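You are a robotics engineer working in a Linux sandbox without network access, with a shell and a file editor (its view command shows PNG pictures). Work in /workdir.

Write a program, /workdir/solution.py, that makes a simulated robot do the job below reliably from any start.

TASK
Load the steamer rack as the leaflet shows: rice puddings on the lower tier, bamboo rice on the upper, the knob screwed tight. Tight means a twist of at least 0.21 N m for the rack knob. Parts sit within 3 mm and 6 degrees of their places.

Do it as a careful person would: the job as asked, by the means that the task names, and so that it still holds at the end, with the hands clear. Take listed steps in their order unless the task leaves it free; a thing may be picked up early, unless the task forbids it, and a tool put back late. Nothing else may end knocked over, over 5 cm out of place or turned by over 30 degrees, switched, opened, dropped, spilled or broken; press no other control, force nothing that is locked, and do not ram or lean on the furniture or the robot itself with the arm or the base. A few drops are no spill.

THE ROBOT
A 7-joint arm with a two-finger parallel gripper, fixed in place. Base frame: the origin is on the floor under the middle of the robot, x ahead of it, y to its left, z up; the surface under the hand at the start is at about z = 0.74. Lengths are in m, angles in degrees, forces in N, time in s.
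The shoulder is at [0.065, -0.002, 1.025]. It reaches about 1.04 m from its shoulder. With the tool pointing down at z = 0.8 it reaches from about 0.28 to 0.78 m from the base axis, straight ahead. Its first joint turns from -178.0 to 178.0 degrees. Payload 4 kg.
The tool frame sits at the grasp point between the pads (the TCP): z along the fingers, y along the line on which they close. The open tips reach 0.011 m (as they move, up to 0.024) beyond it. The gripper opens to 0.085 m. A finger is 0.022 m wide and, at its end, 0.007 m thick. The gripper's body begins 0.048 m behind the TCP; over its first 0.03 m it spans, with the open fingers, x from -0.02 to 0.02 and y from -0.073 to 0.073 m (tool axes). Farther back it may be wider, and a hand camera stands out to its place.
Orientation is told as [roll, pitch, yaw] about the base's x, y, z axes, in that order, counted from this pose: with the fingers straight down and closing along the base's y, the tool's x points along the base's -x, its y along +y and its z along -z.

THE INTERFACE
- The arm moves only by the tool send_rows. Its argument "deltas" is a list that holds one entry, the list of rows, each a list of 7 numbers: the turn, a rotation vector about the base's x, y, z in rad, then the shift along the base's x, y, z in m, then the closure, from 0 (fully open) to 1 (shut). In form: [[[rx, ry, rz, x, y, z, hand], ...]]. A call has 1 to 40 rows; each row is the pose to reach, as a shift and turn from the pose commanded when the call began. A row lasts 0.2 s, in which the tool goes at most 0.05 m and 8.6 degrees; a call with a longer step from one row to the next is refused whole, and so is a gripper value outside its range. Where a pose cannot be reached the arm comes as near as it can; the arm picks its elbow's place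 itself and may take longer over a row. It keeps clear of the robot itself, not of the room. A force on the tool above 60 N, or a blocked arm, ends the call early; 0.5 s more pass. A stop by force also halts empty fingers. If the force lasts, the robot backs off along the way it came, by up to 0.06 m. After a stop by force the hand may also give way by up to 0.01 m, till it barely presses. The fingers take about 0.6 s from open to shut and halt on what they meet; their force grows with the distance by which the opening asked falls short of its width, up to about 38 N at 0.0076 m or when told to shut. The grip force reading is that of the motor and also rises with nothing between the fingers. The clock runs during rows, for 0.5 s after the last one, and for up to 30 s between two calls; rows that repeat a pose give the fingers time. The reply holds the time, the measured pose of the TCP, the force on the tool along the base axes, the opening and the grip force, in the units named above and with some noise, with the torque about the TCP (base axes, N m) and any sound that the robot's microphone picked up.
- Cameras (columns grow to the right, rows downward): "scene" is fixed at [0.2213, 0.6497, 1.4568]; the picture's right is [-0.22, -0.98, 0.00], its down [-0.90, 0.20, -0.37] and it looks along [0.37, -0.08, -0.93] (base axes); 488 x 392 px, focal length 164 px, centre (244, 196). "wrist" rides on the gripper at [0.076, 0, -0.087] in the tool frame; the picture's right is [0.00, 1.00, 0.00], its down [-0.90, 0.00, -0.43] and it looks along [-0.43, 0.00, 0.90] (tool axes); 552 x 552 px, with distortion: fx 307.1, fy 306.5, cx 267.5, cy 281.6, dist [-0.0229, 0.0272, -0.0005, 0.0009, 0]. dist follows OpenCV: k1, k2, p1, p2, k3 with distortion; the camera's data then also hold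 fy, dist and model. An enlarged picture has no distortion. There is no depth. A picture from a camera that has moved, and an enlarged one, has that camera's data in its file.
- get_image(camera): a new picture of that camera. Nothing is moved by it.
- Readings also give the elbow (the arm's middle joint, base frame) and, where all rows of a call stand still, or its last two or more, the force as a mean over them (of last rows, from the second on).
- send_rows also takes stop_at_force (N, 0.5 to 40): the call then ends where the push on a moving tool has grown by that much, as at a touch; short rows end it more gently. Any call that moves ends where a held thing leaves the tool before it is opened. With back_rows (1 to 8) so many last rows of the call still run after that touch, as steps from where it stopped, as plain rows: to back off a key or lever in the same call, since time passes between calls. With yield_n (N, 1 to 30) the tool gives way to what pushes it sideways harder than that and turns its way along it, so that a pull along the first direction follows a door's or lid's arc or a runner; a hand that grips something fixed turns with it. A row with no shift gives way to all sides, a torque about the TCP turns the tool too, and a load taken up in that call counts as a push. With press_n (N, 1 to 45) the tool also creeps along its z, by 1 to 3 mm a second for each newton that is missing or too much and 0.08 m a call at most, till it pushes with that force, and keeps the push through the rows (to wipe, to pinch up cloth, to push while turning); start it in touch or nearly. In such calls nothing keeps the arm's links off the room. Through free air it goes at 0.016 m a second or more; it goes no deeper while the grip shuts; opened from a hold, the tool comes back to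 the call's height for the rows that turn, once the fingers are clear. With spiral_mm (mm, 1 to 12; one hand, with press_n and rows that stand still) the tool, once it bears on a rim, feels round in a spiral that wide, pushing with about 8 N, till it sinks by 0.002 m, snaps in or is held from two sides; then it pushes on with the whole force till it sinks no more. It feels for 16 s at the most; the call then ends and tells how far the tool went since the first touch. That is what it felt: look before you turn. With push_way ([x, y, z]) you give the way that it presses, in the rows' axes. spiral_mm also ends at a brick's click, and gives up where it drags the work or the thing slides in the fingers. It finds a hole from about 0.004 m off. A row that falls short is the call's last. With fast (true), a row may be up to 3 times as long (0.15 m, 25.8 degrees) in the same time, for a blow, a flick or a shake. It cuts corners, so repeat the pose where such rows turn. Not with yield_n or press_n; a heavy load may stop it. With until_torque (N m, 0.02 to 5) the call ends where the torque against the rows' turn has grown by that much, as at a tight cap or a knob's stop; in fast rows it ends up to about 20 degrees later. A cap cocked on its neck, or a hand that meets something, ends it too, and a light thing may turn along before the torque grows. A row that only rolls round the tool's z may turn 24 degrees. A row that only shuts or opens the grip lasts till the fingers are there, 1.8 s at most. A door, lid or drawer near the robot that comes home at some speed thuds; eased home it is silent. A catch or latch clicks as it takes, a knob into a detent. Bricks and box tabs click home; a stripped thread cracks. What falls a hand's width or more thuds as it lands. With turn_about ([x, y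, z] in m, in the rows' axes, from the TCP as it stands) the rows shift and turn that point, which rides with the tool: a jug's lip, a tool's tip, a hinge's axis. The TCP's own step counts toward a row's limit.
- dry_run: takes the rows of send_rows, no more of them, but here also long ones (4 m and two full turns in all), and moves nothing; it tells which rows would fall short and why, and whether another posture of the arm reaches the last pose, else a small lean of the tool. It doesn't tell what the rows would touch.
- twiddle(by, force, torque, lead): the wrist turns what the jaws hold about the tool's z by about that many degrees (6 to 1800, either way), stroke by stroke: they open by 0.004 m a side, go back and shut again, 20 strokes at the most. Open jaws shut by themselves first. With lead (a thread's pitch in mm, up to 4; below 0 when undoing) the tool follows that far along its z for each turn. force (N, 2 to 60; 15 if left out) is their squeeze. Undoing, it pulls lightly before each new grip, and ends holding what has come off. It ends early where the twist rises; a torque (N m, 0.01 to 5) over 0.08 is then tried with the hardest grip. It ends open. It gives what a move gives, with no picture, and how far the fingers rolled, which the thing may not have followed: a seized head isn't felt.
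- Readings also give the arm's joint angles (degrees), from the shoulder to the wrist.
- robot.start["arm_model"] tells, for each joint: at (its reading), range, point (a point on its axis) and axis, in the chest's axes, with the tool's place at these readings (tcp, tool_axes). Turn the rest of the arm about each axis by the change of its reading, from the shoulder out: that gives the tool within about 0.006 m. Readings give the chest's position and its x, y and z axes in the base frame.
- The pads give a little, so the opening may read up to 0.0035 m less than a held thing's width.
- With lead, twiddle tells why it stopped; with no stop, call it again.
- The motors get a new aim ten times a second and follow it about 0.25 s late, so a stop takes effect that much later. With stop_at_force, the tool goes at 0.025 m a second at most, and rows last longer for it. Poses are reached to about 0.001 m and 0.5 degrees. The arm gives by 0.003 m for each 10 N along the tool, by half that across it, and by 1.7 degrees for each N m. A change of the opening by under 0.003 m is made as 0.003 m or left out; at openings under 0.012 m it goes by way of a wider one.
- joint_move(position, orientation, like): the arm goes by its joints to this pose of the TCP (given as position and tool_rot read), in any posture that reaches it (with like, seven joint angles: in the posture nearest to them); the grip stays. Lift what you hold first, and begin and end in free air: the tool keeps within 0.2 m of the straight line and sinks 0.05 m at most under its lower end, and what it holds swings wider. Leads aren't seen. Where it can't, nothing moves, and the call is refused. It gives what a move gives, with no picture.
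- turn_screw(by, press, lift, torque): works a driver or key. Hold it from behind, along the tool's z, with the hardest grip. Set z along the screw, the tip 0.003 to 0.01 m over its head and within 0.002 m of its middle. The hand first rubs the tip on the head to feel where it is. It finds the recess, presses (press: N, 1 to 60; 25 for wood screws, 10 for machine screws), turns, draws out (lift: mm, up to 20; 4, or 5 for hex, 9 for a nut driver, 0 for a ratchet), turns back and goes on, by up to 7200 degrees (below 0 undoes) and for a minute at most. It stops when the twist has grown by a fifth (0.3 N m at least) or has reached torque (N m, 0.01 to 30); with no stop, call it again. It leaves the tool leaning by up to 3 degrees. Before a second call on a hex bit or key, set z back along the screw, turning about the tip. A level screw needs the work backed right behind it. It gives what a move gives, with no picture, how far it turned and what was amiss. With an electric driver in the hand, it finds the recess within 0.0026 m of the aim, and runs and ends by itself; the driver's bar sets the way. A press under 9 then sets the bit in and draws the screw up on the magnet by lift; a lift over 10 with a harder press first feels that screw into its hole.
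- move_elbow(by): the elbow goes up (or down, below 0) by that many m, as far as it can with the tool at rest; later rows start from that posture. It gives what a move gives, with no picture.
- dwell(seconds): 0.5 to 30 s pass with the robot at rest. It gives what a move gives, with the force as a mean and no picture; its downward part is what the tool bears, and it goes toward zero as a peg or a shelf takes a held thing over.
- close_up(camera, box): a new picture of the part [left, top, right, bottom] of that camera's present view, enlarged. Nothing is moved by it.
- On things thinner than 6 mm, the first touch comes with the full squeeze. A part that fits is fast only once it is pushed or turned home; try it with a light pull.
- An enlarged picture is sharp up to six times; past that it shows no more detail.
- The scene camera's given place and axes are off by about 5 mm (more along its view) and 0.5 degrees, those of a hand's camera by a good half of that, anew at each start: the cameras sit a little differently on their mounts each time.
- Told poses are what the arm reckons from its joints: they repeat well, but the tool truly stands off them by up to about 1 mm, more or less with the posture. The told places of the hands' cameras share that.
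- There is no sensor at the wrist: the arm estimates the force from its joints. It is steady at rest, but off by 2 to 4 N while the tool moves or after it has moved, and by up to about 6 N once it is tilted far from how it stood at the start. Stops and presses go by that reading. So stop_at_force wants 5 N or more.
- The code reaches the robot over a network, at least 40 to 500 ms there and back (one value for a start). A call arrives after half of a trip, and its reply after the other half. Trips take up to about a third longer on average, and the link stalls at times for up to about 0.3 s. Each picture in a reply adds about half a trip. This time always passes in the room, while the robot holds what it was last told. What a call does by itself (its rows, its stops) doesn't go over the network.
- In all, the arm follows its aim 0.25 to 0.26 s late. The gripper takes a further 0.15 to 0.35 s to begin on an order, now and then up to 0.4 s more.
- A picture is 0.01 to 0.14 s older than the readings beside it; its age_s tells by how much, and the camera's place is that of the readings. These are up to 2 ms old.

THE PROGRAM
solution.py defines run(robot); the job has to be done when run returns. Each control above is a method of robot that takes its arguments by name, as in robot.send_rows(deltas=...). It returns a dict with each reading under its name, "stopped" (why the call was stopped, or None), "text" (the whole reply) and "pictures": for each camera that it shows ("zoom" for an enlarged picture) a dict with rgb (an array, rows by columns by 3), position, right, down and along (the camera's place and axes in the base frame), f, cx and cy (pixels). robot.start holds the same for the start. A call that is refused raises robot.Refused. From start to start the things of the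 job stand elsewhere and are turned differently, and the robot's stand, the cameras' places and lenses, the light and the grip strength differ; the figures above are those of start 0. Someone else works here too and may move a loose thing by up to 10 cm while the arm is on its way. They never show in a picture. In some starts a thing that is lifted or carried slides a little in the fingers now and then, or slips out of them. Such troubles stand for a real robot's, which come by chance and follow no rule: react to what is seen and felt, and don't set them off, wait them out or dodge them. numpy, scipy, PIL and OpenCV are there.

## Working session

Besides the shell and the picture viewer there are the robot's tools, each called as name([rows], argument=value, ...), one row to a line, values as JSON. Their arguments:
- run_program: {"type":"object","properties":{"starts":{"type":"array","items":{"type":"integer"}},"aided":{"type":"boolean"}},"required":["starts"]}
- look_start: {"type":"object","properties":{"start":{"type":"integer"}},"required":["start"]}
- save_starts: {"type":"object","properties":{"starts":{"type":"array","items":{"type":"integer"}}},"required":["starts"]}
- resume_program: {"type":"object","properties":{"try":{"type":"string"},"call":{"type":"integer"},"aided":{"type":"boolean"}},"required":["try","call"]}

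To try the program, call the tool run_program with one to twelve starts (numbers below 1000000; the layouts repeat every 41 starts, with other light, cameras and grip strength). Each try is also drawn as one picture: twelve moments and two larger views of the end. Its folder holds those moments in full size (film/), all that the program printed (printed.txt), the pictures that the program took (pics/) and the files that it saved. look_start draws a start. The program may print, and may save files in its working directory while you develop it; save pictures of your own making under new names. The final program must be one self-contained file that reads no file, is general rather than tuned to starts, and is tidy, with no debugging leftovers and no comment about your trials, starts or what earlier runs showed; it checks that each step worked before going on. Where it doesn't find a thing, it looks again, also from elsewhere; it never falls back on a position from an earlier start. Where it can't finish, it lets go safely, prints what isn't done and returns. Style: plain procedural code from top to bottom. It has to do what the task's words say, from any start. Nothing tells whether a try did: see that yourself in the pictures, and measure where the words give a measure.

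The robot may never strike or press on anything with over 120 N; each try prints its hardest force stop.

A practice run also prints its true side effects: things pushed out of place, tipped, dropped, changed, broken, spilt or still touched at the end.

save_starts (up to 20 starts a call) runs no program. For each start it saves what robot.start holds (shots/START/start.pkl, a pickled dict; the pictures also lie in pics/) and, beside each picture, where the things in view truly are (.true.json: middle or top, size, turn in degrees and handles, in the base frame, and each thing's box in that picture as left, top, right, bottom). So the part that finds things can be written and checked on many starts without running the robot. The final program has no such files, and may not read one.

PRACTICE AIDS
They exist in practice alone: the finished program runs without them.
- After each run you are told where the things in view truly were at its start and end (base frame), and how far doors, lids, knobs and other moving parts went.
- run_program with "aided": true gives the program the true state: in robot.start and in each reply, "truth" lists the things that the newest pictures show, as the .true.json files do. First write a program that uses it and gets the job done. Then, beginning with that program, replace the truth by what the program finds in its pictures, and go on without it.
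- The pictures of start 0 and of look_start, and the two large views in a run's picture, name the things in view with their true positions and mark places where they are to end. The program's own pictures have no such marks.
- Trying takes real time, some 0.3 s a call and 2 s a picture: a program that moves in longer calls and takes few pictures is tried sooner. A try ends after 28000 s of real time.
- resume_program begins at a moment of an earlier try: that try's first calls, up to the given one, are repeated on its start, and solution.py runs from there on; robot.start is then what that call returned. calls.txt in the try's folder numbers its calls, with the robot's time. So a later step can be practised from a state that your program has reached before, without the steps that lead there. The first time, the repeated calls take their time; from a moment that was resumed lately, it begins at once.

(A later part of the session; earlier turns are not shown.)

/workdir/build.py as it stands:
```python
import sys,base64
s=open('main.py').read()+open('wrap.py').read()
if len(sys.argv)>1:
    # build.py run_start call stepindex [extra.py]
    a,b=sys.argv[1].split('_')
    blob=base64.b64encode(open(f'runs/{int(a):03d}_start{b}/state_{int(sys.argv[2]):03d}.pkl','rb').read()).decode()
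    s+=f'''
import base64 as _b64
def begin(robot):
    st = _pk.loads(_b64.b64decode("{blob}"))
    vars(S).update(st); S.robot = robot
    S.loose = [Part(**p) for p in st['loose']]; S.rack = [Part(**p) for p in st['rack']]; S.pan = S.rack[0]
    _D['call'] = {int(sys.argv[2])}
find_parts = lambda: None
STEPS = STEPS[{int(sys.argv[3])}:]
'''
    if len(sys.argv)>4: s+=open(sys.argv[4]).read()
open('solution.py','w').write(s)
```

```bash
cd /workdir && ls runs | awk -F_ '{a[$1]=a[$1]" "$2} END{for(k in a) print k, a[k]}' | sort | sed 's/start//g'; cat wrap.py | head -80; nproc
```

```text
002  1
005  5
006  5
007  6
008  5
009  5
010  6
011  5
012  5
013  0 5 6
014  6
015  21
016  6
017  1 10 12 13 2 21 29 36
018  1 10 11 2 21 3 4 7 8 9


# ======== DEV WRAPPER ========
import pickle as _pk, time as _time, traceback as _tb
_LOG = open("log.txt", "w")
_D = dict(n=0, call=0, clock=0.0, truth=[], npic=0)
def _log(*a):
    _LOG.write(f"[{_D['call']:3d} {_D['clock']:6.1f}] " + " ".join(str(x) for x in a) + "\n"); _LOG.flush()
def _f(v, k=1000, d=1):
    return "(" + " ".join(f"{x * k:.{d}f}" for x in v) + ")"
class _Robot:
    def __init__(s, r):
        s.r = r; s.start = r.start; s.Refused = r.Refused
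    def __getattr__(s, name):
        def call(**kw):
            _D['call'] += 1
            r = getattr(s.r, name)(**kw)
            _D['clock'] = r.get('clock', _D['clock']) or _D['clock']
            if r.get('truth'): _D['truth'] = r['truth']
            if name in ('close_up', 'get_image'):
                return r
            extra = {k: v for k, v in kw.items() if k != 'deltas'}
            last = kw['deltas'][0][-1] if 'deltas' in kw else None
            if 'position' in r:
                err = _f(np.array(r['position']) - S.at - last[3:6]) if last else ''
                _log(name, f"n={len(kw['deltas'][0])} d={_f(last[3:6])} h={last[6]:.2f}" if last else '', extra or '', '->', _f(np.array(r['position']) - [0, 0, .74]), 'err', err,
                     'F', _f(r['force'], 1), 'T', _f(r['torque'], 1, 2), f"gap {r['finger_gap'] * 1000:.1f}/{r['finger_force']:.0f}", 'j', _f(r['joint angles'], 1, 0), r['stopped'] or '')
            odd = [l for l in r['text'].split('\n') if l.split(':')[0] not in ('clock', 'position', 'tool_rot', 'force', 'torque', 'finger_gap', 'finger_force', 'joint angles', 'elbow', 'chest position', 'chest axes') and not l.startswith('truth')]
            odd = [l for l in odd if l.strip() and not l.startswith(('joints allow', 'mean force'))]
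            if odd: _log('   TEXT', ' | '.join(odd)[:600])
            return r
        return call
def _truth_near(kind, at):
    T = _D['truth']
    T = T.get('things', T) if isinstance(T, dict) else T
    ts = [t for t in T if isinstance(t, dict) and kind in t.get('name', '')]
    if not ts: return ''
    t = min(ts, key=lambda t: np.linalg.norm(np.array(t['centre']) - at))
    return f"TRUE d={_f(at[:2] - t['centre'][:2])} z{t['foot_top_z'][0] * 1000 - 740:.0f} tilt{t.get('tilt')} yaw{t.get('yaw')}"
_locate = locate
def locate(pic, part, *a, **k):
    kind, guess = part.kind, part.at
    fit = _locate(pic, part, *a, **k)
    _D['n'] += 1
    im = np.clip(pic.rgb, 0, 255).astype(np.uint8).copy()
    px, _ = project(pic, fit.at + edge_points(kind)[0] @ fit.axes.T)
    for u in px[shown(pic, fit)]:
        im[int(round(u[1])), int(round(u[0]))] = (0, 255, 0); im[int(round(u[1])) + 1, int(round(u[0]))] = (0, 160, 0)
    cv2.putText(im, f"{_D['n']} {kind} {fit.score:.2f}", (5, 22), 0, 0.8, (255, 255, 0), 2)
    cv2.imwrite(f"ov_{_D['n']:03d}.jpg", im[..., ::-1])
    _pk.dump(dict(pic={**vars(pic), 'rgb': pic.rgb.astype(np.uint8), 'scene': [vars(p) for p in pic.scene]}, kind=kind, guess=vars(part), a=a, k=k, fit=vars(fit), caller=[f.name for f in _tb.extract_stack()[:-1] if f.name[0] != '<'][-1], held=vars(S.held) if S.held else None), open(f"fit_{_D['n']:03d}.pkl", 'wb'))
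    _log(f"  FIT#{_D['n']} {[f.name for f in _tb.extract_stack()[:-1] if f.name[0] != '<'][-1]} {kind} s={fit.score:.2f} at {_f(fit.at - [0, 0, .74])} off {_f(fit.at - guess)} up {_f(np.degrees(fit.axes[:2, 2]), 1)} yaw {direction(fit.axes[:, 0]):.1f}", _truth_near(kind, fit.at))
    return fit
def _traced(fn, show=lambda r: ''):
    def call(*a, **k):
        _log('>>', fn.__name__, *[x.kind + _f(x.at) if isinstance(x, Part) else (round(x, 1) if isinstance(x, float) else x) for x in a])
        r = fn(*a, **k)
        if show(r): _log('<<', fn.__name__, show(r))
        return r
    return call
survey = _traced(survey, lambda r: ' '.join(f"\n      {p.kind}{_f(p.at[:2], 1000, 0)} {p.score:.2f} {_truth_near(p.kind, p.at)}" for p in S.loose))
calibrate = _traced(calibrate, lambda r: f"{r} shift {_f(S.camera_shift)} turn {_f(Rotation.from_matrix(S.camera_turn).as_rotvec(), 57.3, 2)} table {S.table:.4f}")
for _n in ('pick', 'thread', 'load', 'screw_on', 'draw_near', 'grasp_', 'let_go', 'find_rack'):
    if _n in globals(): globals()[_n] = _traced(globals()[_n])
_ti = Trouble.__init__
def _tinit(s, *a):
    _log('!! TROUBLE', *a); Exception.__init__(s, *a)
Trouble.__init__ = _tinit
def _state():
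    return _pk.dumps({k: v for k, v in vars(S).items() if k != 'robot'}) if False else {k: ([vars(p) for p in v] if k in ('loose', 'rack') else vars(v) if isinstance(v, Part) else v) for k, v in vars(S).items() if k not in ('robot', 'origin')}
def _snap(fn):
    def call(*a, **k):
        _pk.dump(_state(), open(f"state_{_D['call']:03d}.pkl", 'wb'))
        return fn(*a, **k)
    return call
for _n in ('thread', 'load', 'screw_on'):
    globals()[_n] = _snap(globals()[_n])
STEPS = [(globals()[f.__name__], k) for f, k in STEPS]
_run = run
def run(robot):
2
```

```bash
cd /workdir && python build.py && tail -n 22 wrap.py | cut -c1-160
```

```text
    if _n in globals(): globals()[_n] = _traced(globals()[_n])
_ti = Trouble.__init__
def _tinit(s, *a):
    _log('!! TROUBLE', *a); Exception.__init__(s, *a)
Trouble.__init__ = _tinit
def _state():
    return _pk.dumps({k: v for k, v in vars(S).items() if k != 'robot'}) if False else {k: ([vars(p) for p in v] if k in ('loose', 'rack') else vars(v) if isins
def _snap(fn):
    def call(*a, **k):
        _pk.dump(_state(), open(f"state_{_D['call']:03d}.pkl", 'wb'))
        return fn(*a, **k)
    return call
for _n in ('thread', 'load', 'screw_on'):
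    globals()[_n] = _snap(globals()[_n])
STEPS = [(globals()[f.__name__], k) for f, k in STEPS]
_run = run
def run(robot):
    try:
        _run(_Robot(robot))
    except Exception:
        _log(_tb.format_exc()); print(_tb.format_exc()[-700:])
    print('calls', _D['call'], 'clock', _D['clock'])
```

run_program(starts=[3,14,15,16,17,18,19,20,22,23], aided=true)

```text
start 3: the program ran to its end; ended at 1124 s after 481 calls; force stops 0; side effects: none; picture: runs/019_start3/film.png
truly, at the start (base frame, m): steamer pan middle [0.444, 0.469, 0.843], turned -47.0 degrees; steamer tier middle [0.202, 0.491, 0.754], turned -46.0 degrees; rice pudding cup middle [0.443, 0.219, 0.765], turned -46.0 degrees; rice pudding cup middle [0.558, 0.102, 0.765], turned -46.0 degrees; rice pudding cup middle [0.557, 0.215, 0.765], turned -46.0 degrees; rice pudding cup middle [0.612, 0.269, 0.765], turned -46.0 degrees; rice pudding cup middle [0.61, 0.383, 0.765], turned -46.0 degrees; brass spacer middle [0.293, 0.592, 0.76], turned -128.0 degrees; steamer tier middle [0.368, 0.75, 0.754], turned -71.0 degrees; bamboo rice tube middle [0.501, 0.16, 0.77], turned -46.0 degrees; bamboo rice tube middle [0.499, 0.273, 0.77], turned -46.0 degrees; bamboo rice tube middle [0.614, 0.156, 0.77], turned -46.0 degrees; bamboo rice tube middle [0.555, 0.328, 0.77], turned -46.0 degrees; bamboo rice tube middle [0.67, 0.211, 0.77], turned -46.0 degrees; brass spacer middle [0.322, 0.419, 0.76], turned -125.0 degrees; drip hood middle [0.09, 0.668, 0.757], turned -51.0 degrees
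truly, at the end (base frame, m): steamer pan middle [0.444, 0.469, 0.843], turned -47.0 degrees; rice pudding cup middle [0.408, 0.424, 0.792], turned -34.0 degrees; steamer tier middle [0.443, 0.468, 0.782], turned -111.0 degrees; drip hood middle [0.445, 0.469, 0.913], turned -87.0 degrees; rack knob middle [0.444, 0.469, 0.942], turned 178.0 degrees
cup: the cup is not where it was
The rack is loaded and its knob is tight.
calls 481 clock 1123.5

start 14: the program ran to its end; ended at 1119 s after 460 calls; force stops 0; side effects: none; picture: runs/019_start14/film.png
truly, at the start (base frame, m): steamer pan middle [0.542, 0.437, 0.843], turned -49.0 degrees; steamer tier middle [0.316, 0.475, 0.754], turned -47.0 degrees; rice pudding cup middle [0.555, 0.19, 0.765], turned -42.0 degrees; rice pudding cup middle [0.677, 0.08, 0.765], turned -42.0 degrees; rice pudding cup middle [0.668, 0.193, 0.765], turned -42.0 degrees; rice pudding cup middle [0.72, 0.251, 0.765], turned -42.0 degrees; rice pudding cup middle [0.711, 0.364, 0.765], turned -42.0 degrees; brass spacer middle [0.404, 0.307, 0.76], turned 130.0 degrees; steamer tier middle [0.439, 0.772, 0.754], turned -78.0 degrees; bamboo rice tube middle [0.616, 0.135, 0.77], turned -42.0 degrees; bamboo rice tube middle [0.607, 0.248, 0.77], turned -42.0 degrees; bamboo rice tube middle [0.729, 0.138, 0.77], turned -42.0 degrees; bamboo rice tube middle [0.659, 0.306, 0.77], turned -42.0 degrees; bamboo rice tube middle [0.781, 0.196, 0.77], turned -42.0 degrees; brass spacer middle [0.484, 0.136, 0.76], turned -82.0 degrees; drip hood middle [0.159, 0.616, 0.757], turned 130.0 degrees
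truly, at the end (base frame, m): steamer pan middle [0.541, 0.438, 0.843], turned -49.0 degrees; steamer tier middle [0.541, 0.437, 0.782], turned -46.0 degrees; rice pudding cup middle [0.49, 0.465, 0.792], turned -15.0 degrees; steamer tier middle [0.541, 0.437, 0.85], turned -124.0 degrees; bamboo rice tube middle [0.494, 0.47, 0.865], turned -25.0 degrees; drip hood middle [0.542, 0.438, 0.913], turned 92.0 degrees; rack knob middle [0.541, 0.438, 0.942], turned -66.0 degrees
The rack is loaded and its knob is tight.
calls 460 clock 1118.7

start 15: the program ran to its end; ended at 1196 s after 474 calls; force stops 0; side effects: none; picture: runs/019_start15/film.png
truly, at the start (base frame, m): steamer pan middle [0.392, 0.429, 0.843], turned -42.0 degrees; steamer tier middle [0.182, 0.456, 0.754], turned -47.0 degrees; rice pudding cup middle [0.401, 0.199, 0.765], turned -45.0 degrees; rice pudding cup middle [0.517, 0.083, 0.765], turned -45.0 degrees; rice pudding cup middle [0.514, 0.196, 0.765], turned -45.0 degrees; rice pudding cup middle [0.569, 0.251, 0.765], turned -45.0 degrees; rice pudding cup middle [0.566, 0.364, 0.765], turned -45.0 degrees; brass spacer middle [0.249, 0.347, 0.76], turned 83.0 degrees; steamer tier middle [0.282, 0.717, 0.754], turned 59.0 degrees; bamboo rice tube middle [0.459, 0.141, 0.77], turned -45.0 degrees; bamboo rice tube middle [0.456, 0.254, 0.77], turned -45.0 degrees; bamboo rice tube middle [0.572, 0.138, 0.77], turned -45.0 degrees; bamboo rice tube middle [0.511, 0.309, 0.77], turned -45.0 degrees; bamboo rice tube middle [0.627, 0.193, 0.77], turned -45.0 degrees; brass spacer middle [0.298, 0.516, 0.76], turned -9.0 degrees; drip hood middle [0.04, 0.595, 0.757], turned -46.0 degrees
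truly, at the end (base frame, m): steamer pan middle [0.394, 0.429, 0.843], turned -42.0 degrees; steamer tier middle [0.395, 0.428, 0.85], turned -49.0 degrees; rice pudding cup middle [0.355, 0.388, 0.792], turned -23.0 degrees; steamer tier middle [0.396, 0.429, 0.782], turned 27.0 degrees; drip hood middle [0.395, 0.429, 0.913], turned -86.0 degrees; rack knob middle [0.394, 0.429, 0.942], turned 87.0 degrees
tube: the tube is not where it was
The rack is loaded and its knob is tight.
calls 474 clock 1195.7

start 16: the program ran to its end; ended at 1218 s after 463 calls; force stops 0; side effects: none; picture: runs/019_start16/film.png
truly, at the start (base frame, m): steamer pan middle [0.5, 0.479, 0.843], turned -45.0 degrees; steamer tier middle [0.286, 0.485, 0.754], turned -46.0 degrees; rice pudding cup middle [0.501, 0.239, 0.765], turned -50.0 degrees; rice pudding cup middle [0.607, 0.113, 0.765], turned -50.0 degrees; rice pudding cup middle [0.614, 0.226, 0.765], turned -50.0 degrees; rice pudding cup middle [0.673, 0.277, 0.765], turned -50.0 degrees; rice pudding cup middle [0.68, 0.39, 0.765], turned -50.0 degrees; brass spacer middle [0.42, 0.302, 0.76], turned 45.0 degrees; steamer tier middle [0.327, 0.763, 0.754], turned -38.0 degrees; bamboo rice tube middle [0.554, 0.176, 0.77], turned -50.0 degrees; bamboo rice tube middle [0.561, 0.289, 0.77], turned -50.0 degrees; bamboo rice tube middle [0.667, 0.164, 0.77], turned -50.0 degrees; bamboo rice tube middle [0.62, 0.339, 0.77], turned -50.0 degrees; bamboo rice tube middle [0.726, 0.214, 0.77], turned -50.0 degrees; brass spacer middle [0.331, 0.339, 0.76], turned 88.0 degrees; drip hood middle [0.136, 0.641, 0.757], turned -39.0 degrees
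truly, at the end (base frame, m): steamer pan middle [0.5, 0.479, 0.843], turned -45.0 degrees; steamer tier middle [0.501, 0.479, 0.85], turned -45.0 degrees; rice pudding cup middle [0.45, 0.504, 0.792], turned -25.0 degrees; steamer tier middle [0.501, 0.479, 0.782], turned -44.0 degrees; bamboo rice tube middle [0.449, 0.506, 0.865], turned -12.0 degrees; drip hood middle [0.501, 0.479, 0.913], turned -72.0 degrees; rack knob middle [0.5, 0.479, 0.942], turned -128.0 degrees
The rack is loaded and its knob is tight.
calls 463 clock 1217.9

start 17: the program ran to its end; ended at 1373 s after 569 calls; force stops 0; side effects: none; picture: runs/019_start17/film.png
truly, at the start (base frame, m): steamer pan middle [0.574, 0.109, 0.843], turned -84.0 degrees; steamer tier middle [0.467, 0.298, 0.754], turned -89.0 degrees; rice pudding cup middle [0.432, -0.067, 0.765], turned -90.0 degrees; rice pudding cup middle [0.433, -0.231, 0.765], turned -90.0 degrees; rice pudding cup middle [0.511, -0.148, 0.765], turned -90.0 degrees; rice pudding cup middle [0.589, -0.148, 0.765], turned -90.0 degrees; rice pudding cup middle [0.666, -0.066, 0.765], turned -90.0 degrees; brass spacer middle [0.392, 0.072, 0.76], turned 82.0 degrees; steamer tier middle [0.667, 0.458, 0.754], turned -80.0 degrees; bamboo rice tube middle [0.433, -0.149, 0.77], turned -90.0 degrees; bamboo rice tube middle [0.51, -0.066, 0.77], turned -90.0 degrees; bamboo rice tube middle [0.511, -0.23, 0.77], turned -90.0 degrees; bamboo rice tube middle [0.588, -0.066, 0.77], turned -90.0 degrees; bamboo rice tube middle [0.589, -0.23, 0.77], turned -90.0 degrees; brass spacer middle [0.412, 0.176, 0.76], turned -100.0 degrees; drip hood middle [0.457, 0.491, 0.757], turned -94.0 degrees
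truly, at the end (base frame, m): steamer pan middle [0.592, 0.092, 0.843], turned -83.0 degrees; steamer tier middle [0.592, 0.09, 0.85], turned -86.0 degrees; rice pudding cup middle [0.631, 0.133, 0.792], turned -58.0 degrees; rice pudding cup middle [0.565, 0.141, 0.792], turned -60.0 degrees; rice pudding cup middle [0.537, 0.08, 0.792], turned -60.0 degrees; steamer tier middle [0.592, 0.091, 0.782], turned -79.0 degrees; bamboo rice tube middle [0.571, 0.143, 0.865], turned -51.0 degrees; drip hood middle [0.592, 0.091, 0.913], turned -138.0 degrees; rack knob middle [0.592, 0.092, 0.944], turned 40.0 degrees
knob: the grip shut on nothing
knob: the knob is not where it was
knob: the knob is not where it was
knob: the knob is not where it was
knob: the knob is not where it was
Not done (gave up on the knob). Not in their places: 1 x knob.
calls 569 clock 1373.2

start 18: the program ran to its end; ended at 1361 s after 523 calls; force stops 0; side effects: none; picture: runs/019_start18/film.png
truly, at the start (base frame, m): steamer pan middle [0.438, 0.444, 0.843], turned -40.0 degrees; steamer tier middle [0.226, 0.422, 0.754], turned -45.0 degrees; rice pudding cup middle [0.431, 0.165, 0.765], turned -45.0 degrees; rice pudding cup middle [0.547, 0.049, 0.765], turned -45.0 degrees; rice pudding cup middle [0.544, 0.162, 0.765], turned -45.0 degrees; rice pudding cup middle [0.599, 0.217, 0.765], turned -45.0 degrees; rice pudding cup middle [0.596, 0.33, 0.765], turned -45.0 degrees; brass spacer middle [0.316, 0.328, 0.76], turned -81.0 degrees; steamer tier middle [0.329, 0.758, 0.754], turned -107.0 degrees; bamboo rice tube middle [0.489, 0.107, 0.77], turned -45.0 degrees; bamboo rice tube middle [0.486, 0.22, 0.77], turned -45.0 degrees; bamboo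 rice tube middle [0.602, 0.104, 0.77], turned -45.0 degrees; bamboo rice tube middle [0.541, 0.275, 0.77], turned -45.0 degrees; bamboo rice tube middle [0.657, 0.159, 0.77], turned -45.0 degrees; brass spacer middle [0.331, 0.235, 0.76], turned 2.0 degrees; drip hood middle [0.094, 0.581, 0.757], turned -59.0 degrees
truly, at the end (base frame, m): steamer pan middle [0.437, 0.444, 0.843], turned -40.0 degrees; steamer tier middle [0.438, 0.443, 0.85], turned -64.0 degrees; rice pudding cup middle [0.39, 0.409, 0.792], turned -46.0 degrees; steamer tier middle [0.436, 0.442, 0.782], turned -125.0 degrees; drip hood middle [0.437, 0.443, 0.913], turned -96.0 degrees; rack knob middle [0.437, 0.444, 0.942], turned 101.0 degrees
cup: a pose is out of reach
The rack is loaded and its knob is tight.
calls 523 clock 1360.5

start 19: the program did not end by itself; ended at 120 s after 46 calls; force stops 0; side effects: none; picture: runs/019_start19/film.png
truly, at the start (base frame, m): steamer pan middle [0.476, 0.373, 0.843], turned -44.0 degrees; steamer tier middle [0.261, 0.386, 0.754], turned -45.0 degrees; rice pudding cup middle [0.49, 0.115, 0.765], turned -44.0 degrees; rice pudding cup middle [0.607, 0.0, 0.765], turned -44.0 degrees; rice pudding cup middle [0.603, 0.114, 0.765], turned -44.0 degrees; rice pudding cup middle [0.657, 0.169, 0.765], turned -44.0 degrees; rice pudding cup middle [0.653, 0.282, 0.765], turned -44.0 degrees; brass spacer middle [0.388, 0.147, 0.76], turned -165.0 degrees; steamer tier middle [0.292, 0.696, 0.754], turned -109.0 degrees; bamboo rice tube middle [0.548, 0.058, 0.77], turned -44.0 degrees; bamboo rice tube middle [0.544, 0.171, 0.77], turned -44.0 degrees; bamboo rice tube middle [0.661, 0.056, 0.77],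 turned -44.0 degrees; bamboo rice tube middle [0.599, 0.227, 0.77], turned -44.0 degrees; bamboo rice tube middle [0.716, 0.112, 0.77], turned -44.0 degrees; brass spacer middle [0.323, 0.226, 0.76], turned -47.0 degrees; drip hood middle [0.078, 0.499, 0.757], turned 153.0 degrees
truly, at the end (base frame, m): steamer pan middle [0.476, 0.373, 0.843], turned -44.0 degrees; steamer tier middle [0.261, 0.386, 0.754], turned -45.0 degrees; rice pudding cup middle [0.49, 0.115, 0.765], turned -44.0 degrees; rice pudding cup middle [0.607, 0.0, 0.765], turned -44.0 degrees; rice pudding cup middle [0.603, 0.114, 0.765], turned -44.0 degrees; rice pudding cup middle [0.657, 0.169, 0.765], turned -44.0 degrees; rice pudding cup middle [0.653, 0.282, 0.765], turned -44.0 degrees; brass spacer middle [0.388, 0.147, 0.76], turned -165.0 degrees; steamer tier middle [0.292, 0.696, 0.754], turned -109.0 degrees; bamboo rice tube middle [0.548, 0.058, 0.77], turned -44.0 degrees; bamboo rice tube middle [0.544, 0.171, 0.77], turned -44.0 degrees; bamboo rice tube middle [0.661, 0.056, 0.77], turned -44.0 degrees; bamboo rice tube middle [0.599, 0.227, 0.77], turned -44.0 degrees; bamboo rice tube middle [0.716, 0.112, 0.77], turned -44.0 degrees; brass spacer middle [0.323, 0.226, 0.76], turned -47.0 degrees; drip hood middle [0.078, 0.499, 0.757], turned 153.0 degrees

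start 20: the program ran to its end; ended at 1114 s after 463 calls; force stops 0; side effects: none; picture: runs/019_start20/film.png
truly, at the start (base frame, m): steamer pan middle [0.423, 0.387, 0.843], turned -45.0 degrees; steamer tier middle [0.246, 0.454, 0.754], turned -42.0 degrees; rice pudding cup middle [0.433, 0.152, 0.765], turned -44.0 degrees; rice pudding cup middle [0.55, 0.037, 0.765], turned -44.0 degrees; rice pudding cup middle [0.546, 0.15, 0.765], turned -44.0 degrees; rice pudding cup middle [0.6, 0.206, 0.765], turned -44.0 degrees; rice pudding cup middle [0.597, 0.319, 0.765], turned -44.0 degrees; brass spacer middle [0.273, 0.298, 0.76], turned -59.0 degrees; steamer tier middle [0.397, 0.689, 0.754], turned -75.0 degrees; bamboo rice tube middle [0.491, 0.095, 0.77], turned -44.0 degrees; bamboo rice tube middle [0.487, 0.208, 0.77], turned -44.0 degrees; bamboo rice tube middle [0.604, 0.093, 0.77], turned -44.0 degrees; bamboo rice tube middle [0.542, 0.263, 0.77], turned -44.0 degrees; bamboo rice tube middle [0.659, 0.149, 0.77], turned -44.0 degrees; brass spacer middle [0.312, 0.259, 0.76], turned -170.0 degrees; drip hood middle [0.101, 0.613, 0.757], turned -48.0 degrees
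truly, at the end (base frame, m): steamer pan middle [0.422, 0.387, 0.843], turned -45.0 degrees; steamer tier middle [0.423, 0.387, 0.782], turned -44.0 degrees; steamer tier middle [0.421, 0.386, 0.85], turned -129.0 degrees; drip hood middle [0.423, 0.387, 0.913], turned -94.0 degrees; rack knob middle [0.422, 0.387, 0.942], turned 172.0 degrees
The rack is loaded and its knob is tight.
calls 463 clock 1113.9

start 22: the program ran to its end; ended at 1183 s after 488 calls; force stops 0; side effects: none; picture: runs/019_start22/film.png
truly, at the start (base frame, m): steamer pan middle [0.505, 0.473, 0.843], turned -49.0 degrees; steamer tier middle [0.297, 0.492, 0.754], turned -45.0 degrees; rice pudding cup middle [0.506, 0.205, 0.765], turned -43.0 degrees; rice pudding cup middle [0.626, 0.094, 0.765], turned -43.0 degrees; rice pudding cup middle [0.619, 0.207, 0.765], turned -43.0 degrees; rice pudding cup middle [0.672, 0.264, 0.765], turned -43.0 degrees; rice pudding cup middle [0.665, 0.377, 0.765], turned -43.0 degrees; brass spacer middle [0.439, 0.603, 0.76], turned -147.0 degrees; steamer tier middle [0.48, 0.777, 0.754], turned -29.0 degrees; bamboo rice tube middle [0.566, 0.15, 0.77], turned -43.0 degrees; bamboo rice tube middle [0.559, 0.262, 0.77], turned -43.0 degrees; bamboo rice tube middle [0.679, 0.151, 0.77], turned -43.0 degrees; bamboo rice tube middle [0.612, 0.32, 0.77], turned -43.0 degrees; bamboo rice tube middle [0.732, 0.208, 0.77], turned -43.0 degrees; brass spacer middle [0.37, 0.377, 0.76], turned 81.0 degrees; drip hood middle [0.193, 0.676, 0.757], turned 37.0 degrees
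truly, at the end (base frame, m): steamer pan middle [0.505, 0.473, 0.843], turned -49.0 degrees; steamer tier middle [0.506, 0.471, 0.782], turned -45.0 degrees; rice pudding cup middle [0.454, 0.497, 0.792], turned -24.0 degrees; steamer tier middle [0.505, 0.471, 0.85], turned -108.0 degrees; drip hood middle [0.506, 0.472, 0.913], turned 5.0 degrees; rack knob middle [0.505, 0.473, 0.942], turned 26.0 degrees
The rack is loaded and its knob is tight.
calls 488 clock 1182.9

start 23: the program did not end by itself; ended at 155 s after 60 calls; force stops 0; side effects: none; picture: runs/019_start23/film.png
truly, at the start (base frame, m): steamer pan middle [0.546, 0.072, 0.843], turned -94.0 degrees; steamer tier middle [0.382, 0.242, 0.754], turned -90.0 degrees; rice pudding cup middle [0.374, -0.11, 0.765], turned -91.0 degrees; rice pudding cup middle [0.371, -0.274, 0.765], turned -91.0 degrees; rice pudding cup middle [0.451, -0.193, 0.765], turned -91.0 degrees; rice pudding cup middle [0.529, -0.194, 0.765], turned -91.0 degrees; rice pudding cup middle [0.608, -0.113, 0.765], turned -91.0 degrees; brass spacer middle [0.407, 0.055, 0.76], turned -73.0 degrees; steamer tier middle [0.66, 0.321, 0.754], turned -2.0 degrees; bamboo rice tube middle [0.373, -0.192, 0.77], turned -91.0 degrees; bamboo rice tube middle [0.452, -0.111, 0.77], turned -91.0 degrees; bamboo rice tube middle [0.449, -0.275, 0.77], turned -91.0 degrees; bamboo rice tube middle [0.53, -0.112, 0.77], turned -91.0 degrees; bamboo rice tube middle [0.527, -0.276, 0.77], turned -91.0 degrees; brass spacer middle [0.333, 0.103, 0.76], turned -108.0 degrees; drip hood middle [0.414, 0.458, 0.757], turned -100.0 degrees
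truly, at the end (base frame, m): steamer pan middle [0.546, 0.072, 0.843], turned -94.0 degrees; steamer tier middle [0.382, 0.242, 0.754], turned -90.0 degrees; rice pudding cup middle [0.374, -0.11, 0.765], turned -91.0 degrees; rice pudding cup middle [0.371, -0.274, 0.765], turned -91.0 degrees; rice pudding cup middle [0.451, -0.193, 0.765], turned -91.0 degrees; rice pudding cup middle [0.529, -0.194, 0.765], turned -91.0 degrees; rice pudding cup middle [0.608, -0.113, 0.765], turned -91.0 degrees; brass spacer middle [0.407, 0.055, 0.76], turned -73.0 degrees; steamer tier middle [0.66, 0.321, 0.754], turned -2.0 degrees; bamboo rice tube middle [0.373, -0.192, 0.77], turned -91.0 degrees; bamboo rice tube middle [0.452, -0.111, 0.77], turned -91.0 degrees; bamboo rice tube middle [0.449, -0.275, 0.77], turned -91.0 degrees; bamboo rice tube middle [0.53, -0.112, 0.77], turned -91.0 degrees; bamboo rice tube middle [0.527, -0.276, 0.77], turned -91.0 degrees; brass spacer middle [0.333, 0.103, 0.76], turned -108.0 degrees; drip hood middle [0.414, 0.458, 0.757], turned -100.0 degrees
```

```bash
cd /workdir; for d in 019_start19 019_start23 018_start3; do echo "== $d"; ls -la --time-style=full-iso runs/$d | grep -v "fit_\|ov_" | cut -c24-; tail -n 4 runs/$d/log.txt | cut -c1-220; tail -n 3 runs/$d/calls.txt | cut -c1-200; cat runs/$d/printed.txt | tail -5; done; ls -d --time-style=full-iso -l runs/019* | cut -c30-
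```

```text
== 019_start19

nt    4096 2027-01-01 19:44:37.357293802 +0000 .
nt    4096 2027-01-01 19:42:02.745288151 +0000 ..
nt     900 1970-01-01 00:00:00.000000000 +0000 calls.txt
nt    4096 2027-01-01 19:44:37.097293792 +0000 film
nt 1405873 1970-01-01 00:00:00.000000000 +0000 film.png
nt    7746 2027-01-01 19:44:20.317842039 +0000 log.txt
nt    4096 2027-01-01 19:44:16.175831505 +0000 pics
nt       0 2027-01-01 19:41:40.481287337 +0000 printed.txt
nt   50496 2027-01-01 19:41:40.166001914 +0000 solution.py
nt    4193 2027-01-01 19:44:20.317842039 +0000 state_045.pkl
      spacer(326 227) 0.77 TRUE d=(2.5 0.7) z0 tilt0 yaw-47.0 
      knob(391 502) 0.97 
[ 45  109.6] >> draw_near pan
[ 45  109.6] >> thread tier
44 109.6 s send_rows
45 109.6 s close_up
46 120.4 s send_rows
== 019_start23

nt    4096 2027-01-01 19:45:10.513295014 +0000 .
nt    4096 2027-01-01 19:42:02.745288151 +0000 ..
nt    1186 1970-01-01 00:00:00.000000000 +0000 calls.txt
nt    4096 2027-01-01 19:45:10.245295004 +0000 film
nt 1400188 1970-01-01 00:00:00.000000000 +0000 film.png
nt    9187 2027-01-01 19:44:59.025294594 +0000 log.txt
nt    4096 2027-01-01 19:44:45.699826186 +0000 pics
nt       0 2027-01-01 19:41:18.441286532 +0000 printed.txt
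nt   50496 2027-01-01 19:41:17.966624257 +0000 solution.py
nt    4193 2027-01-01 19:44:52.306163542 +0000 state_058.pkl
      knob(397 111) 0.92 
[ 58  144.0] >> draw_near pan
[ 58  144.0] >> thread tier
[ 59  152.4] send_rows n=21 d=(121.4 88.8 -52.9) h=0.00  -> (499.7 -25.8 279.5) err (0.8 -0.4 -0.6) F (0.2 -0.1 -0.4) T (0.00 -0.03 0.05) gap 85.1/0 j (-17 21 -20 87 7 74 -120) 
58 144.2 s close_up
59 152.4 s send_rows
60 154.9 s send_rows
== 018_start3

nt    4096 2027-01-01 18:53:28.373181633 +0000 .
nt    4096 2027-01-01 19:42:02.745288151 +0000 ..
nt    1061 1970-01-01 00:00:00.000000000 +0000 calls.txt
nt    4096 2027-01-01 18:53:28.037181621 +0000 film
nt 1365910 1970-01-01 00:00:00.000000000 +0000 film.png
nt    9069 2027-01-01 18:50:27.074858285 +0000 log.txt
nt    4096 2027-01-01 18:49:35.330217279 +0000 pics
nt       0 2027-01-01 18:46:54.460751968 +0000 printed.txt
nt   50496 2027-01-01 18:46:54.128205947 +0000 solution.py
nt    4193 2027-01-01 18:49:12.166838350 +0000 state_043.pkl
[ 50  118.0] send_rows n=7 d=(-0.1 -0.1 -178.1) h=0.58  -> (360.8 747.1 102.2) err (0.3 0.0 -0.1) F (-2.2 0.8 -0.2) T (0.08 -0.08 -0.35) gap 36.0/0 j (77 64 -5 49 47 49 104) 
[ 51  118.0]   FIT#8 approach tier s=0.86 at (368.3 750.7 1.1) off (0.2 -0.5 0.5) up (0.0 -0.0) yaw 54.9 TRUE d=(0.3 0.7) z0 tilt0 yaw-71.0
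[ 52  122.4] send_rows n=16 d=(-0.1 -0.5 -39.4) h=0.58 {'stop_at_force': 7} -> (360.5 746.9 62.7) err (-0.2 0.3 -0.1) F (-1.4 1.0 1.1) T (-0.17 0.01 -0.29) gap 36.0/0 j (77 67 -4 50 48 45 101) 
[ 53  122.4]   FIT#9 approach tier s=0.76 at (368.4 750.6 1.0) off (0.2 -0.1 -0.2) up (0.0 -0.0) yaw 54.9 TRUE d=(0.4 0.6) z0 tilt0 yaw-71.0
52 122.4 s send_rows
53 122.5 s close_up
54 128.6 s send_rows
8 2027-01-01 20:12:48.177355600 +0000 runs/019_start14
8 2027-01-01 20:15:11.489360838 +0000 runs/019_start15
8 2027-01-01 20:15:54.525362411 +0000 runs/019_start16
8 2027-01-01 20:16:06.401362845 +0000 runs/019_start17
8 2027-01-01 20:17:39.261366239 +0000 runs/019_start18
6 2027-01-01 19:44:37.357293802 +0000 runs/019_start19
8 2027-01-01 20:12:51.305355714 +0000 runs/019_start20
8 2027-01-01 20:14:50.141360058 +0000 runs/019_start22
6 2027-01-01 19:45:10.513295014 +0000 runs/019_start23
8 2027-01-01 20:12:36.653355179 +0000 runs/019_start3
```

```bash
cd /workdir && grep -n ">> screw_on" runs/019_start17/log.txt | head -2; awk '/>> screw_on/{f=1} f' runs/019_start17/log.txt | head -50 | cut -c1-250
```

```text
508:[440  934.1] >> screw_on knob
559:[484 1166.8] >> screw_on knob
[440  934.1] >> screw_on knob
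[440  934.1] >> pick knob(606.9 268.6 740.6) 178.2 0
[441  936.4] send_rows n=2 d=(0.0 0.0 0.0) h=0.47  -> (569.6 110.6 266.7) err (0.1 0.1 -0.8) F (2.1 -1.9 -1.5) T (0.40 0.11 0.10) gap 45.2/0 j (39 22 8 100 44 53 84) 
[442  937.5] send_rows n=2 d=(0.0 0.0 13.9) h=0.47  -> (569.4 111.0 280.8) err (-0.2 0.4 0.2) F (2.1 -1.8 -1.4) T (0.19 0.07 -0.01) gap 45.2/0 j (39 21 8 98 43 54 85) 
[443  940.7] send_rows n=12 d=(37.5 157.6 -0.2) h=0.47  -> (607.1 268.6 280.4) err (0.2 -0.0 -0.2) F (2.4 -0.3 0.5) T (0.13 0.23 0.05) gap 45.2/0 j (21 46 -15 44 10 91 147) 
[444  943.1] send_rows n=8 d=(-0.2 0.0 -182.8) h=0.47  -> (607.1 269.0 97.4) err (0.2 0.4 -0.2) F (0.6 0.1 -0.4) T (0.12 -0.06 0.27) gap 45.2/0 j (20 52 -13 64 11 64 145) 
[445  943.1]   FIT#124 approach knob s=0.78 at (606.4 269.1 2.0) off (-0.5 0.4 1.4) up (-0.0 0.0) yaw 0.0 
[446  947.7] send_rows n=16 d=(-0.7 0.1 -38.4) h=0.47 {'stop_at_force': 7} -> (606.6 268.8 59.5) err (0.2 -0.3 0.5) F (1.3 -0.6 1.8) T (0.25 0.08 0.01) gap 45.2/0 j (20 55 -13 67 12 60 145) 
[447  947.7]   FIT#125 approach knob s=0.91 at (605.9 269.1 2.5) off (-0.5 0.1 0.5) up (-0.0 -0.0) yaw -0.0 
[448  951.6] send_rows n=13 d=(-0.7 0.3 -30.0) h=0.47 {'stop_at_force': 7} -> (605.9 269.5 29.9) err (-0.0 0.4 0.4) F (2.2 0.5 -0.5) T (0.01 0.03 0.13) gap 45.2/0 j (20 57 -12 68 13 56 144) 
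[449  953.7] send_rows n=2 d=(0.0 0.0 0.0) h=1.00  -> (605.8 269.6 29.9) err (-0.1 0.1 0.0) F (2.0 0.4 -0.3) T (0.22 0.08 0.23) gap 31.6/37 j (20 57 -12 68 13 56 144) 
[450  954.8] send_rows n=2 d=(0.0 0.0 20.0) h=1.00  -> (605.7 269.0 49.0) err (-0.1 -0.6 -0.9) F (2.4 0.5 -2.1) T (0.11 0.13 0.14) gap 31.6/37 j (20 56 -13 67 12 58 144) 
[451  957.4] send_rows n=9 d=(0.0 0.0 231.6) h=1.00  -> (605.3 269.2 281.6) err (-0.4 0.2 1.0) F (1.9 -0.6 -1.3) T (0.33 0.16 0.10) gap 31.6/37 j (21 45 -14 44 10 92 147) 
[452  961.1] send_rows n=15 d=(-30.2 -160.0 -1.0) h=1.00  -> (575.3 109.8 280.5) err (0.2 0.6 -0.1) F (2.1 1.7 -0.3) T (0.01 0.30 0.13) gap 31.6/36 j (12 31 0 69 0 80 100) 
[453  961.1]   FIT#126 fit_top hood s=0.83 at (575.5 109.2 156.7) off (0.3 -0.2 0.2) up (0.1 0.2) yaw -44.9 TRUE d=(0.5 1.2) z156 tilt0 yaw-139.0
[453  961.1]   FIT#127 fit_top hood s=0.83 at (575.5 109.2 156.7) off (0.3 -0.2 0.2) up (0.1 0.2) yaw -44.9 TRUE d=(0.5 1.2) z156 tilt0 yaw-139.0
[454  961.1]   FIT#128 check_grip knob s=0.86 at (576.3 109.3 250.9) off (1.3 -0.2 -2.1) up (0.9 1.9) yaw -65.8 
[455  964.1] send_rows n=3 d=(-0.6 -0.1 -38.4) h=1.00  -> (575.0 108.7 241.2) err (0.3 -1.0 -0.9) F (1.9 -0.2 0.7) T (0.03 0.21 0.18) gap 31.6/37 j (12 33 0 74 -0 74 100) 
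[456  965.2] send_rows n=2 d=(-0.3 1.0 0.9) h=1.00  -> (574.8 109.7 243.3) err (0.1 0.0 1.2) F (1.9 -1.1 -0.3) T (0.36 0.20 0.02) gap 31.6/36 j (12 32 0 74 -0 73 100) 
[457  966.3] send_rows n=2 d=(-0.1 -0.0 -1.2) h=1.00  -> (574.5 109.8 241.6) err (-0.2 0.1 -0.5) F (2.5 -1.0 0.3) T (0.37 0.31 -0.01) gap 31.6/37 j (12 32 -0 74 -0 73 100) 
[458  972.9] send_rows n=38 d=(0.2 -0.1 -18.5) h=1.00 {'stop_at_force': 5.5} -> (574.0 108.5 226.0) err (-0.7 -1.2 2.9) F (-1.4 -1.6 1.0) T (-0.09 0.15 0.20) gap 31.6/37 j (12 33 -0 76 0 72 100) stopped in row 29: the force on the tool changed by as 
[458  972.9]    TEXT stopped in row 29: the force on the tool changed by as much as was asked; the commanded pose now lies on the row's line, as far along as the tool got
[459 1039.7] twiddle  {'by': 1800, 'force': 15, 'torque': 0.32, 'lead': 1} -> (574.0 108.2 223.6) err  F (1.2 0.8 -0.8) T (0.03 -0.13 0.16) gap 47.2/0 j (39 39 51 78 -31 77 -175) 
[459 1039.7]    TEXT fingers rolled: 1020.0 | strokes: 6
[460 1103.0] twiddle  {'by': 1800, 'force': 15, 'torque': 0.32, 'lead': 1} -> (573.6 107.1 222.7) err  F (1.9 0.2 -0.5) T (0.18 0.03 0.16) gap 47.6/0 j (46 74 116 78 -78 117 -176) 
[460 1103.0]    TEXT fingers rolled: 363.0 | strokes: 8
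[461 1120.7] twiddle  {'by': 1800, 'force': 15, 'torque': 0.32, 'lead': 1} -> (570.7 111.2 217.6) err  F (3.2 1.2 0.1) T (-0.02 0.27 0.02) gap 0.0/28 j (50 55 84 79 -54 92 -6) the grip shut on nothing
[461 1120.7]    TEXT fingers rolled: 0.0 | strokes: 0 | stopped: the grip shut on nothing
[461 1120.7] !! TROUBLE the grip shut on nothing
[461 1120.7] >> let_go
[462 1122.0] send_rows n=2 d=(0.0 0.0 0.0) h=0.84  -> (570.6 111.3 217.6) err (-0.1 0.1 0.0) F (3.1 1.3 0.0) T (-0.03 0.26 0.01) gap 14.0/0 j (50 55 84 79 -54 92 -6) 
[463 1123.6] send_rows n=4 d=(0.0 -0.0 63.0) h=0.84  -> (570.5 110.5 280.9) err (-0.1 -0.8 0.3) F (2.0 0.2 -1.8) T (0.19 0.30 0.12) gap 14.0/0 j (48 50 86 72 -51 99 -9) 
[463 1123.6] >> find_rack
[464 1126.7] send_rows n=12 d=(-35.7 -8.7 73.3) h=0.84  -> (535.2 103.1 353.1) err (0.4 1.3 -1.1) F (3.3 0.1 -1.0) T (0.28 0.27 0.44) gap 14.0/0 j (72 30 94 92 -42 74 37) 
[465 1126.7]   FIT#129 fit_top hood s=0.07 at (573.7 109.2 156.4) off (-1.9 -0.1 -0.2) up (1.6 -0.4) yaw -44.9 TRUE d=(-18.3 18.2) z156 tilt0 yaw-138.0
[465 1126.7]   FIT#130 fit_top hood s=0.07 at (574.0 104.7 157.7) off (-1.5 -4.5 1.1) up (1.7 -1.2) yaw -44.9 TRUE d=(-18.0 13.7) z156 tilt0 yaw-138.0
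[465 1126.7]   FIT#131 fit_top hood s=0.71 at (592.9 92.0 157.1) off (0.4 -0.3 0.4) up (0.1 0.2) yaw -44.9 TRUE d=(0.9 1.0) z156 tilt0 yaw-138.0
[465 1126.7]   FIT#132 fit_top hood s=0.71 at (592.9 92.0 157.1) off (0.4 -0.3 0.4) up (0.1 0.2) yaw -44.9 TRUE d=(0.9 1.0) z156 tilt0 yaw-138.0
[465 1126.7] >> survey ['knob']
[466 1130.2] send_rows n=2 d=(0.0 0.0 0.0) h=0.00  -> (535.2 103.1 352.9) err (0.0 0.0 -0.2) F (3.5 0.0 -1.0) T (0.30 0.30 0.44) gap 85.3/0 j (71 30 94 92 -42 74 37) 
[467 1137.5] send_rows n=25 d=(-446.9 234.5 -19.5) h=0.00  -> (88.1 337.3 334.4) err (-0.2 -0.3 1.0) F (3.3 2.0 -0.8) T (0.11 0.39 0.41) gap 85.3/0 j (101 -10 13 114 4 57 -4) 
[469 1140.9] send_rows n=10 d=(-29.4 241.5 -1.0) h=0.00  -> (58.1 579.0 332.1) err (-0.6 0.2 -1.3) F (2.2 -0.1 -0.8) T (0.19 -0.06 0.42) gap 85.3/0 j (96 23 10 76 -5 61 4) 
[471 1144.7] send_rows n=12 d=(272.5 -67.4 1.3) h=0.00  -> (330.9 511.2 334.3) err (0.3 -0.4 0.9) F (1.7 0.9 -0.6) T (0.28 0.14 0.28) gap 85.3/0 j (74 23 19 77 -10 61 7) 
[473 1148.3] send_rows n=11 d=(-54.1 -250.9 -0.9) h=0.00  -> (277.1 259.6 333.2) err (0.3 -0.7 -0.2) F (2.5 2.4 -0.4) T (0.07 0.15 0.27) gap 85.3/0 j (75 -12 20 114 6 56 -7) 
[475 1152.1] send_rows n=12 d=(262.0 65.1 0.2) h=0.00  -> (539.1 325.7 333.2) err (-0.0 1.0 -0.2) F (2.6 -0.4 0.1) T (0.48 0.20 0.37) gap 85.3/0 j (54 24 32 77 -16 63 12) 
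[477 1155.9] send_rows n=12 d=(-152.2 -236.8 0.2) h=0.00  -> (386.2 88.8 334.0) err (-0.7 -0.1 0.6) F (3.1 -0.9 -0.8) T (0.35 0.23 0.53) gap 85.3/0 j (57 -14 32 115 12 57 -14) 
[479 1159.5] send_rows n=10 d=(249.3 -27.0 -0.6) h=0.00  -> (635.8 61.2 333.0) err (0.3 -0.6 -0.4) F (2.6 0.4 -0.6) T (0.18 0.07 0.12) gap 85.3/0 j (34 26 45 77 -24 64 18) 
[481 1163.3] send_rows n=12 d=(-38.7 -276.8 0.4) h=0.00  -> (597.0 -215.2 333.4) err (-0.1 0.4 -0.0) F (3.8 1.0 0.3) T (0.12 0.27 -0.08) gap 85.3/0 j (10 28 53 78 -30 66 22) 
[483 1166.8] send_rows n=10 d=(-218.2 100.5 0.0) h=0.00  -> (378.8 -115.2 334.0) err (0.0 -0.5 0.6) F (2.7 -1.0 -0.5) T (0.41 0.13 0.22) gap 85.3/0 j (37 -16 42 115 18 59 -21) 
[484 1166.8] << survey 
```

```bash
cd /workdir && free -m; cat /sys/fs/cgroup/memory.max /sys/fs/cgroup/memory.peak /sys/fs/cgroup/memory.events 2>/dev/null; cat /sys/fs/cgroup/memory/memory.limit_in_bytes /sys/fs/cgroup/memory/memory.max_usage_in_bytes /sys/fs/cgroup/memory/memory.oom_control 2>/dev/null; df -h /workdir /tmp | cat; du -sh runs
```

```text
               total        used        free      shared  buff/cache   available
Mem:            3984         347        3027          13         841        3636
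Swap:              0           0           0
9223372036854771712
4014071808
oom_kill_disable 0
under_oom 0
oom_kill 0
Filesystem      Size  Used Avail Use% Mounted on
/dev/vda        252G  6.4G   75G   8% /
/dev/vda        252G  6.4G   75G   8% /
4.9G	runs
```

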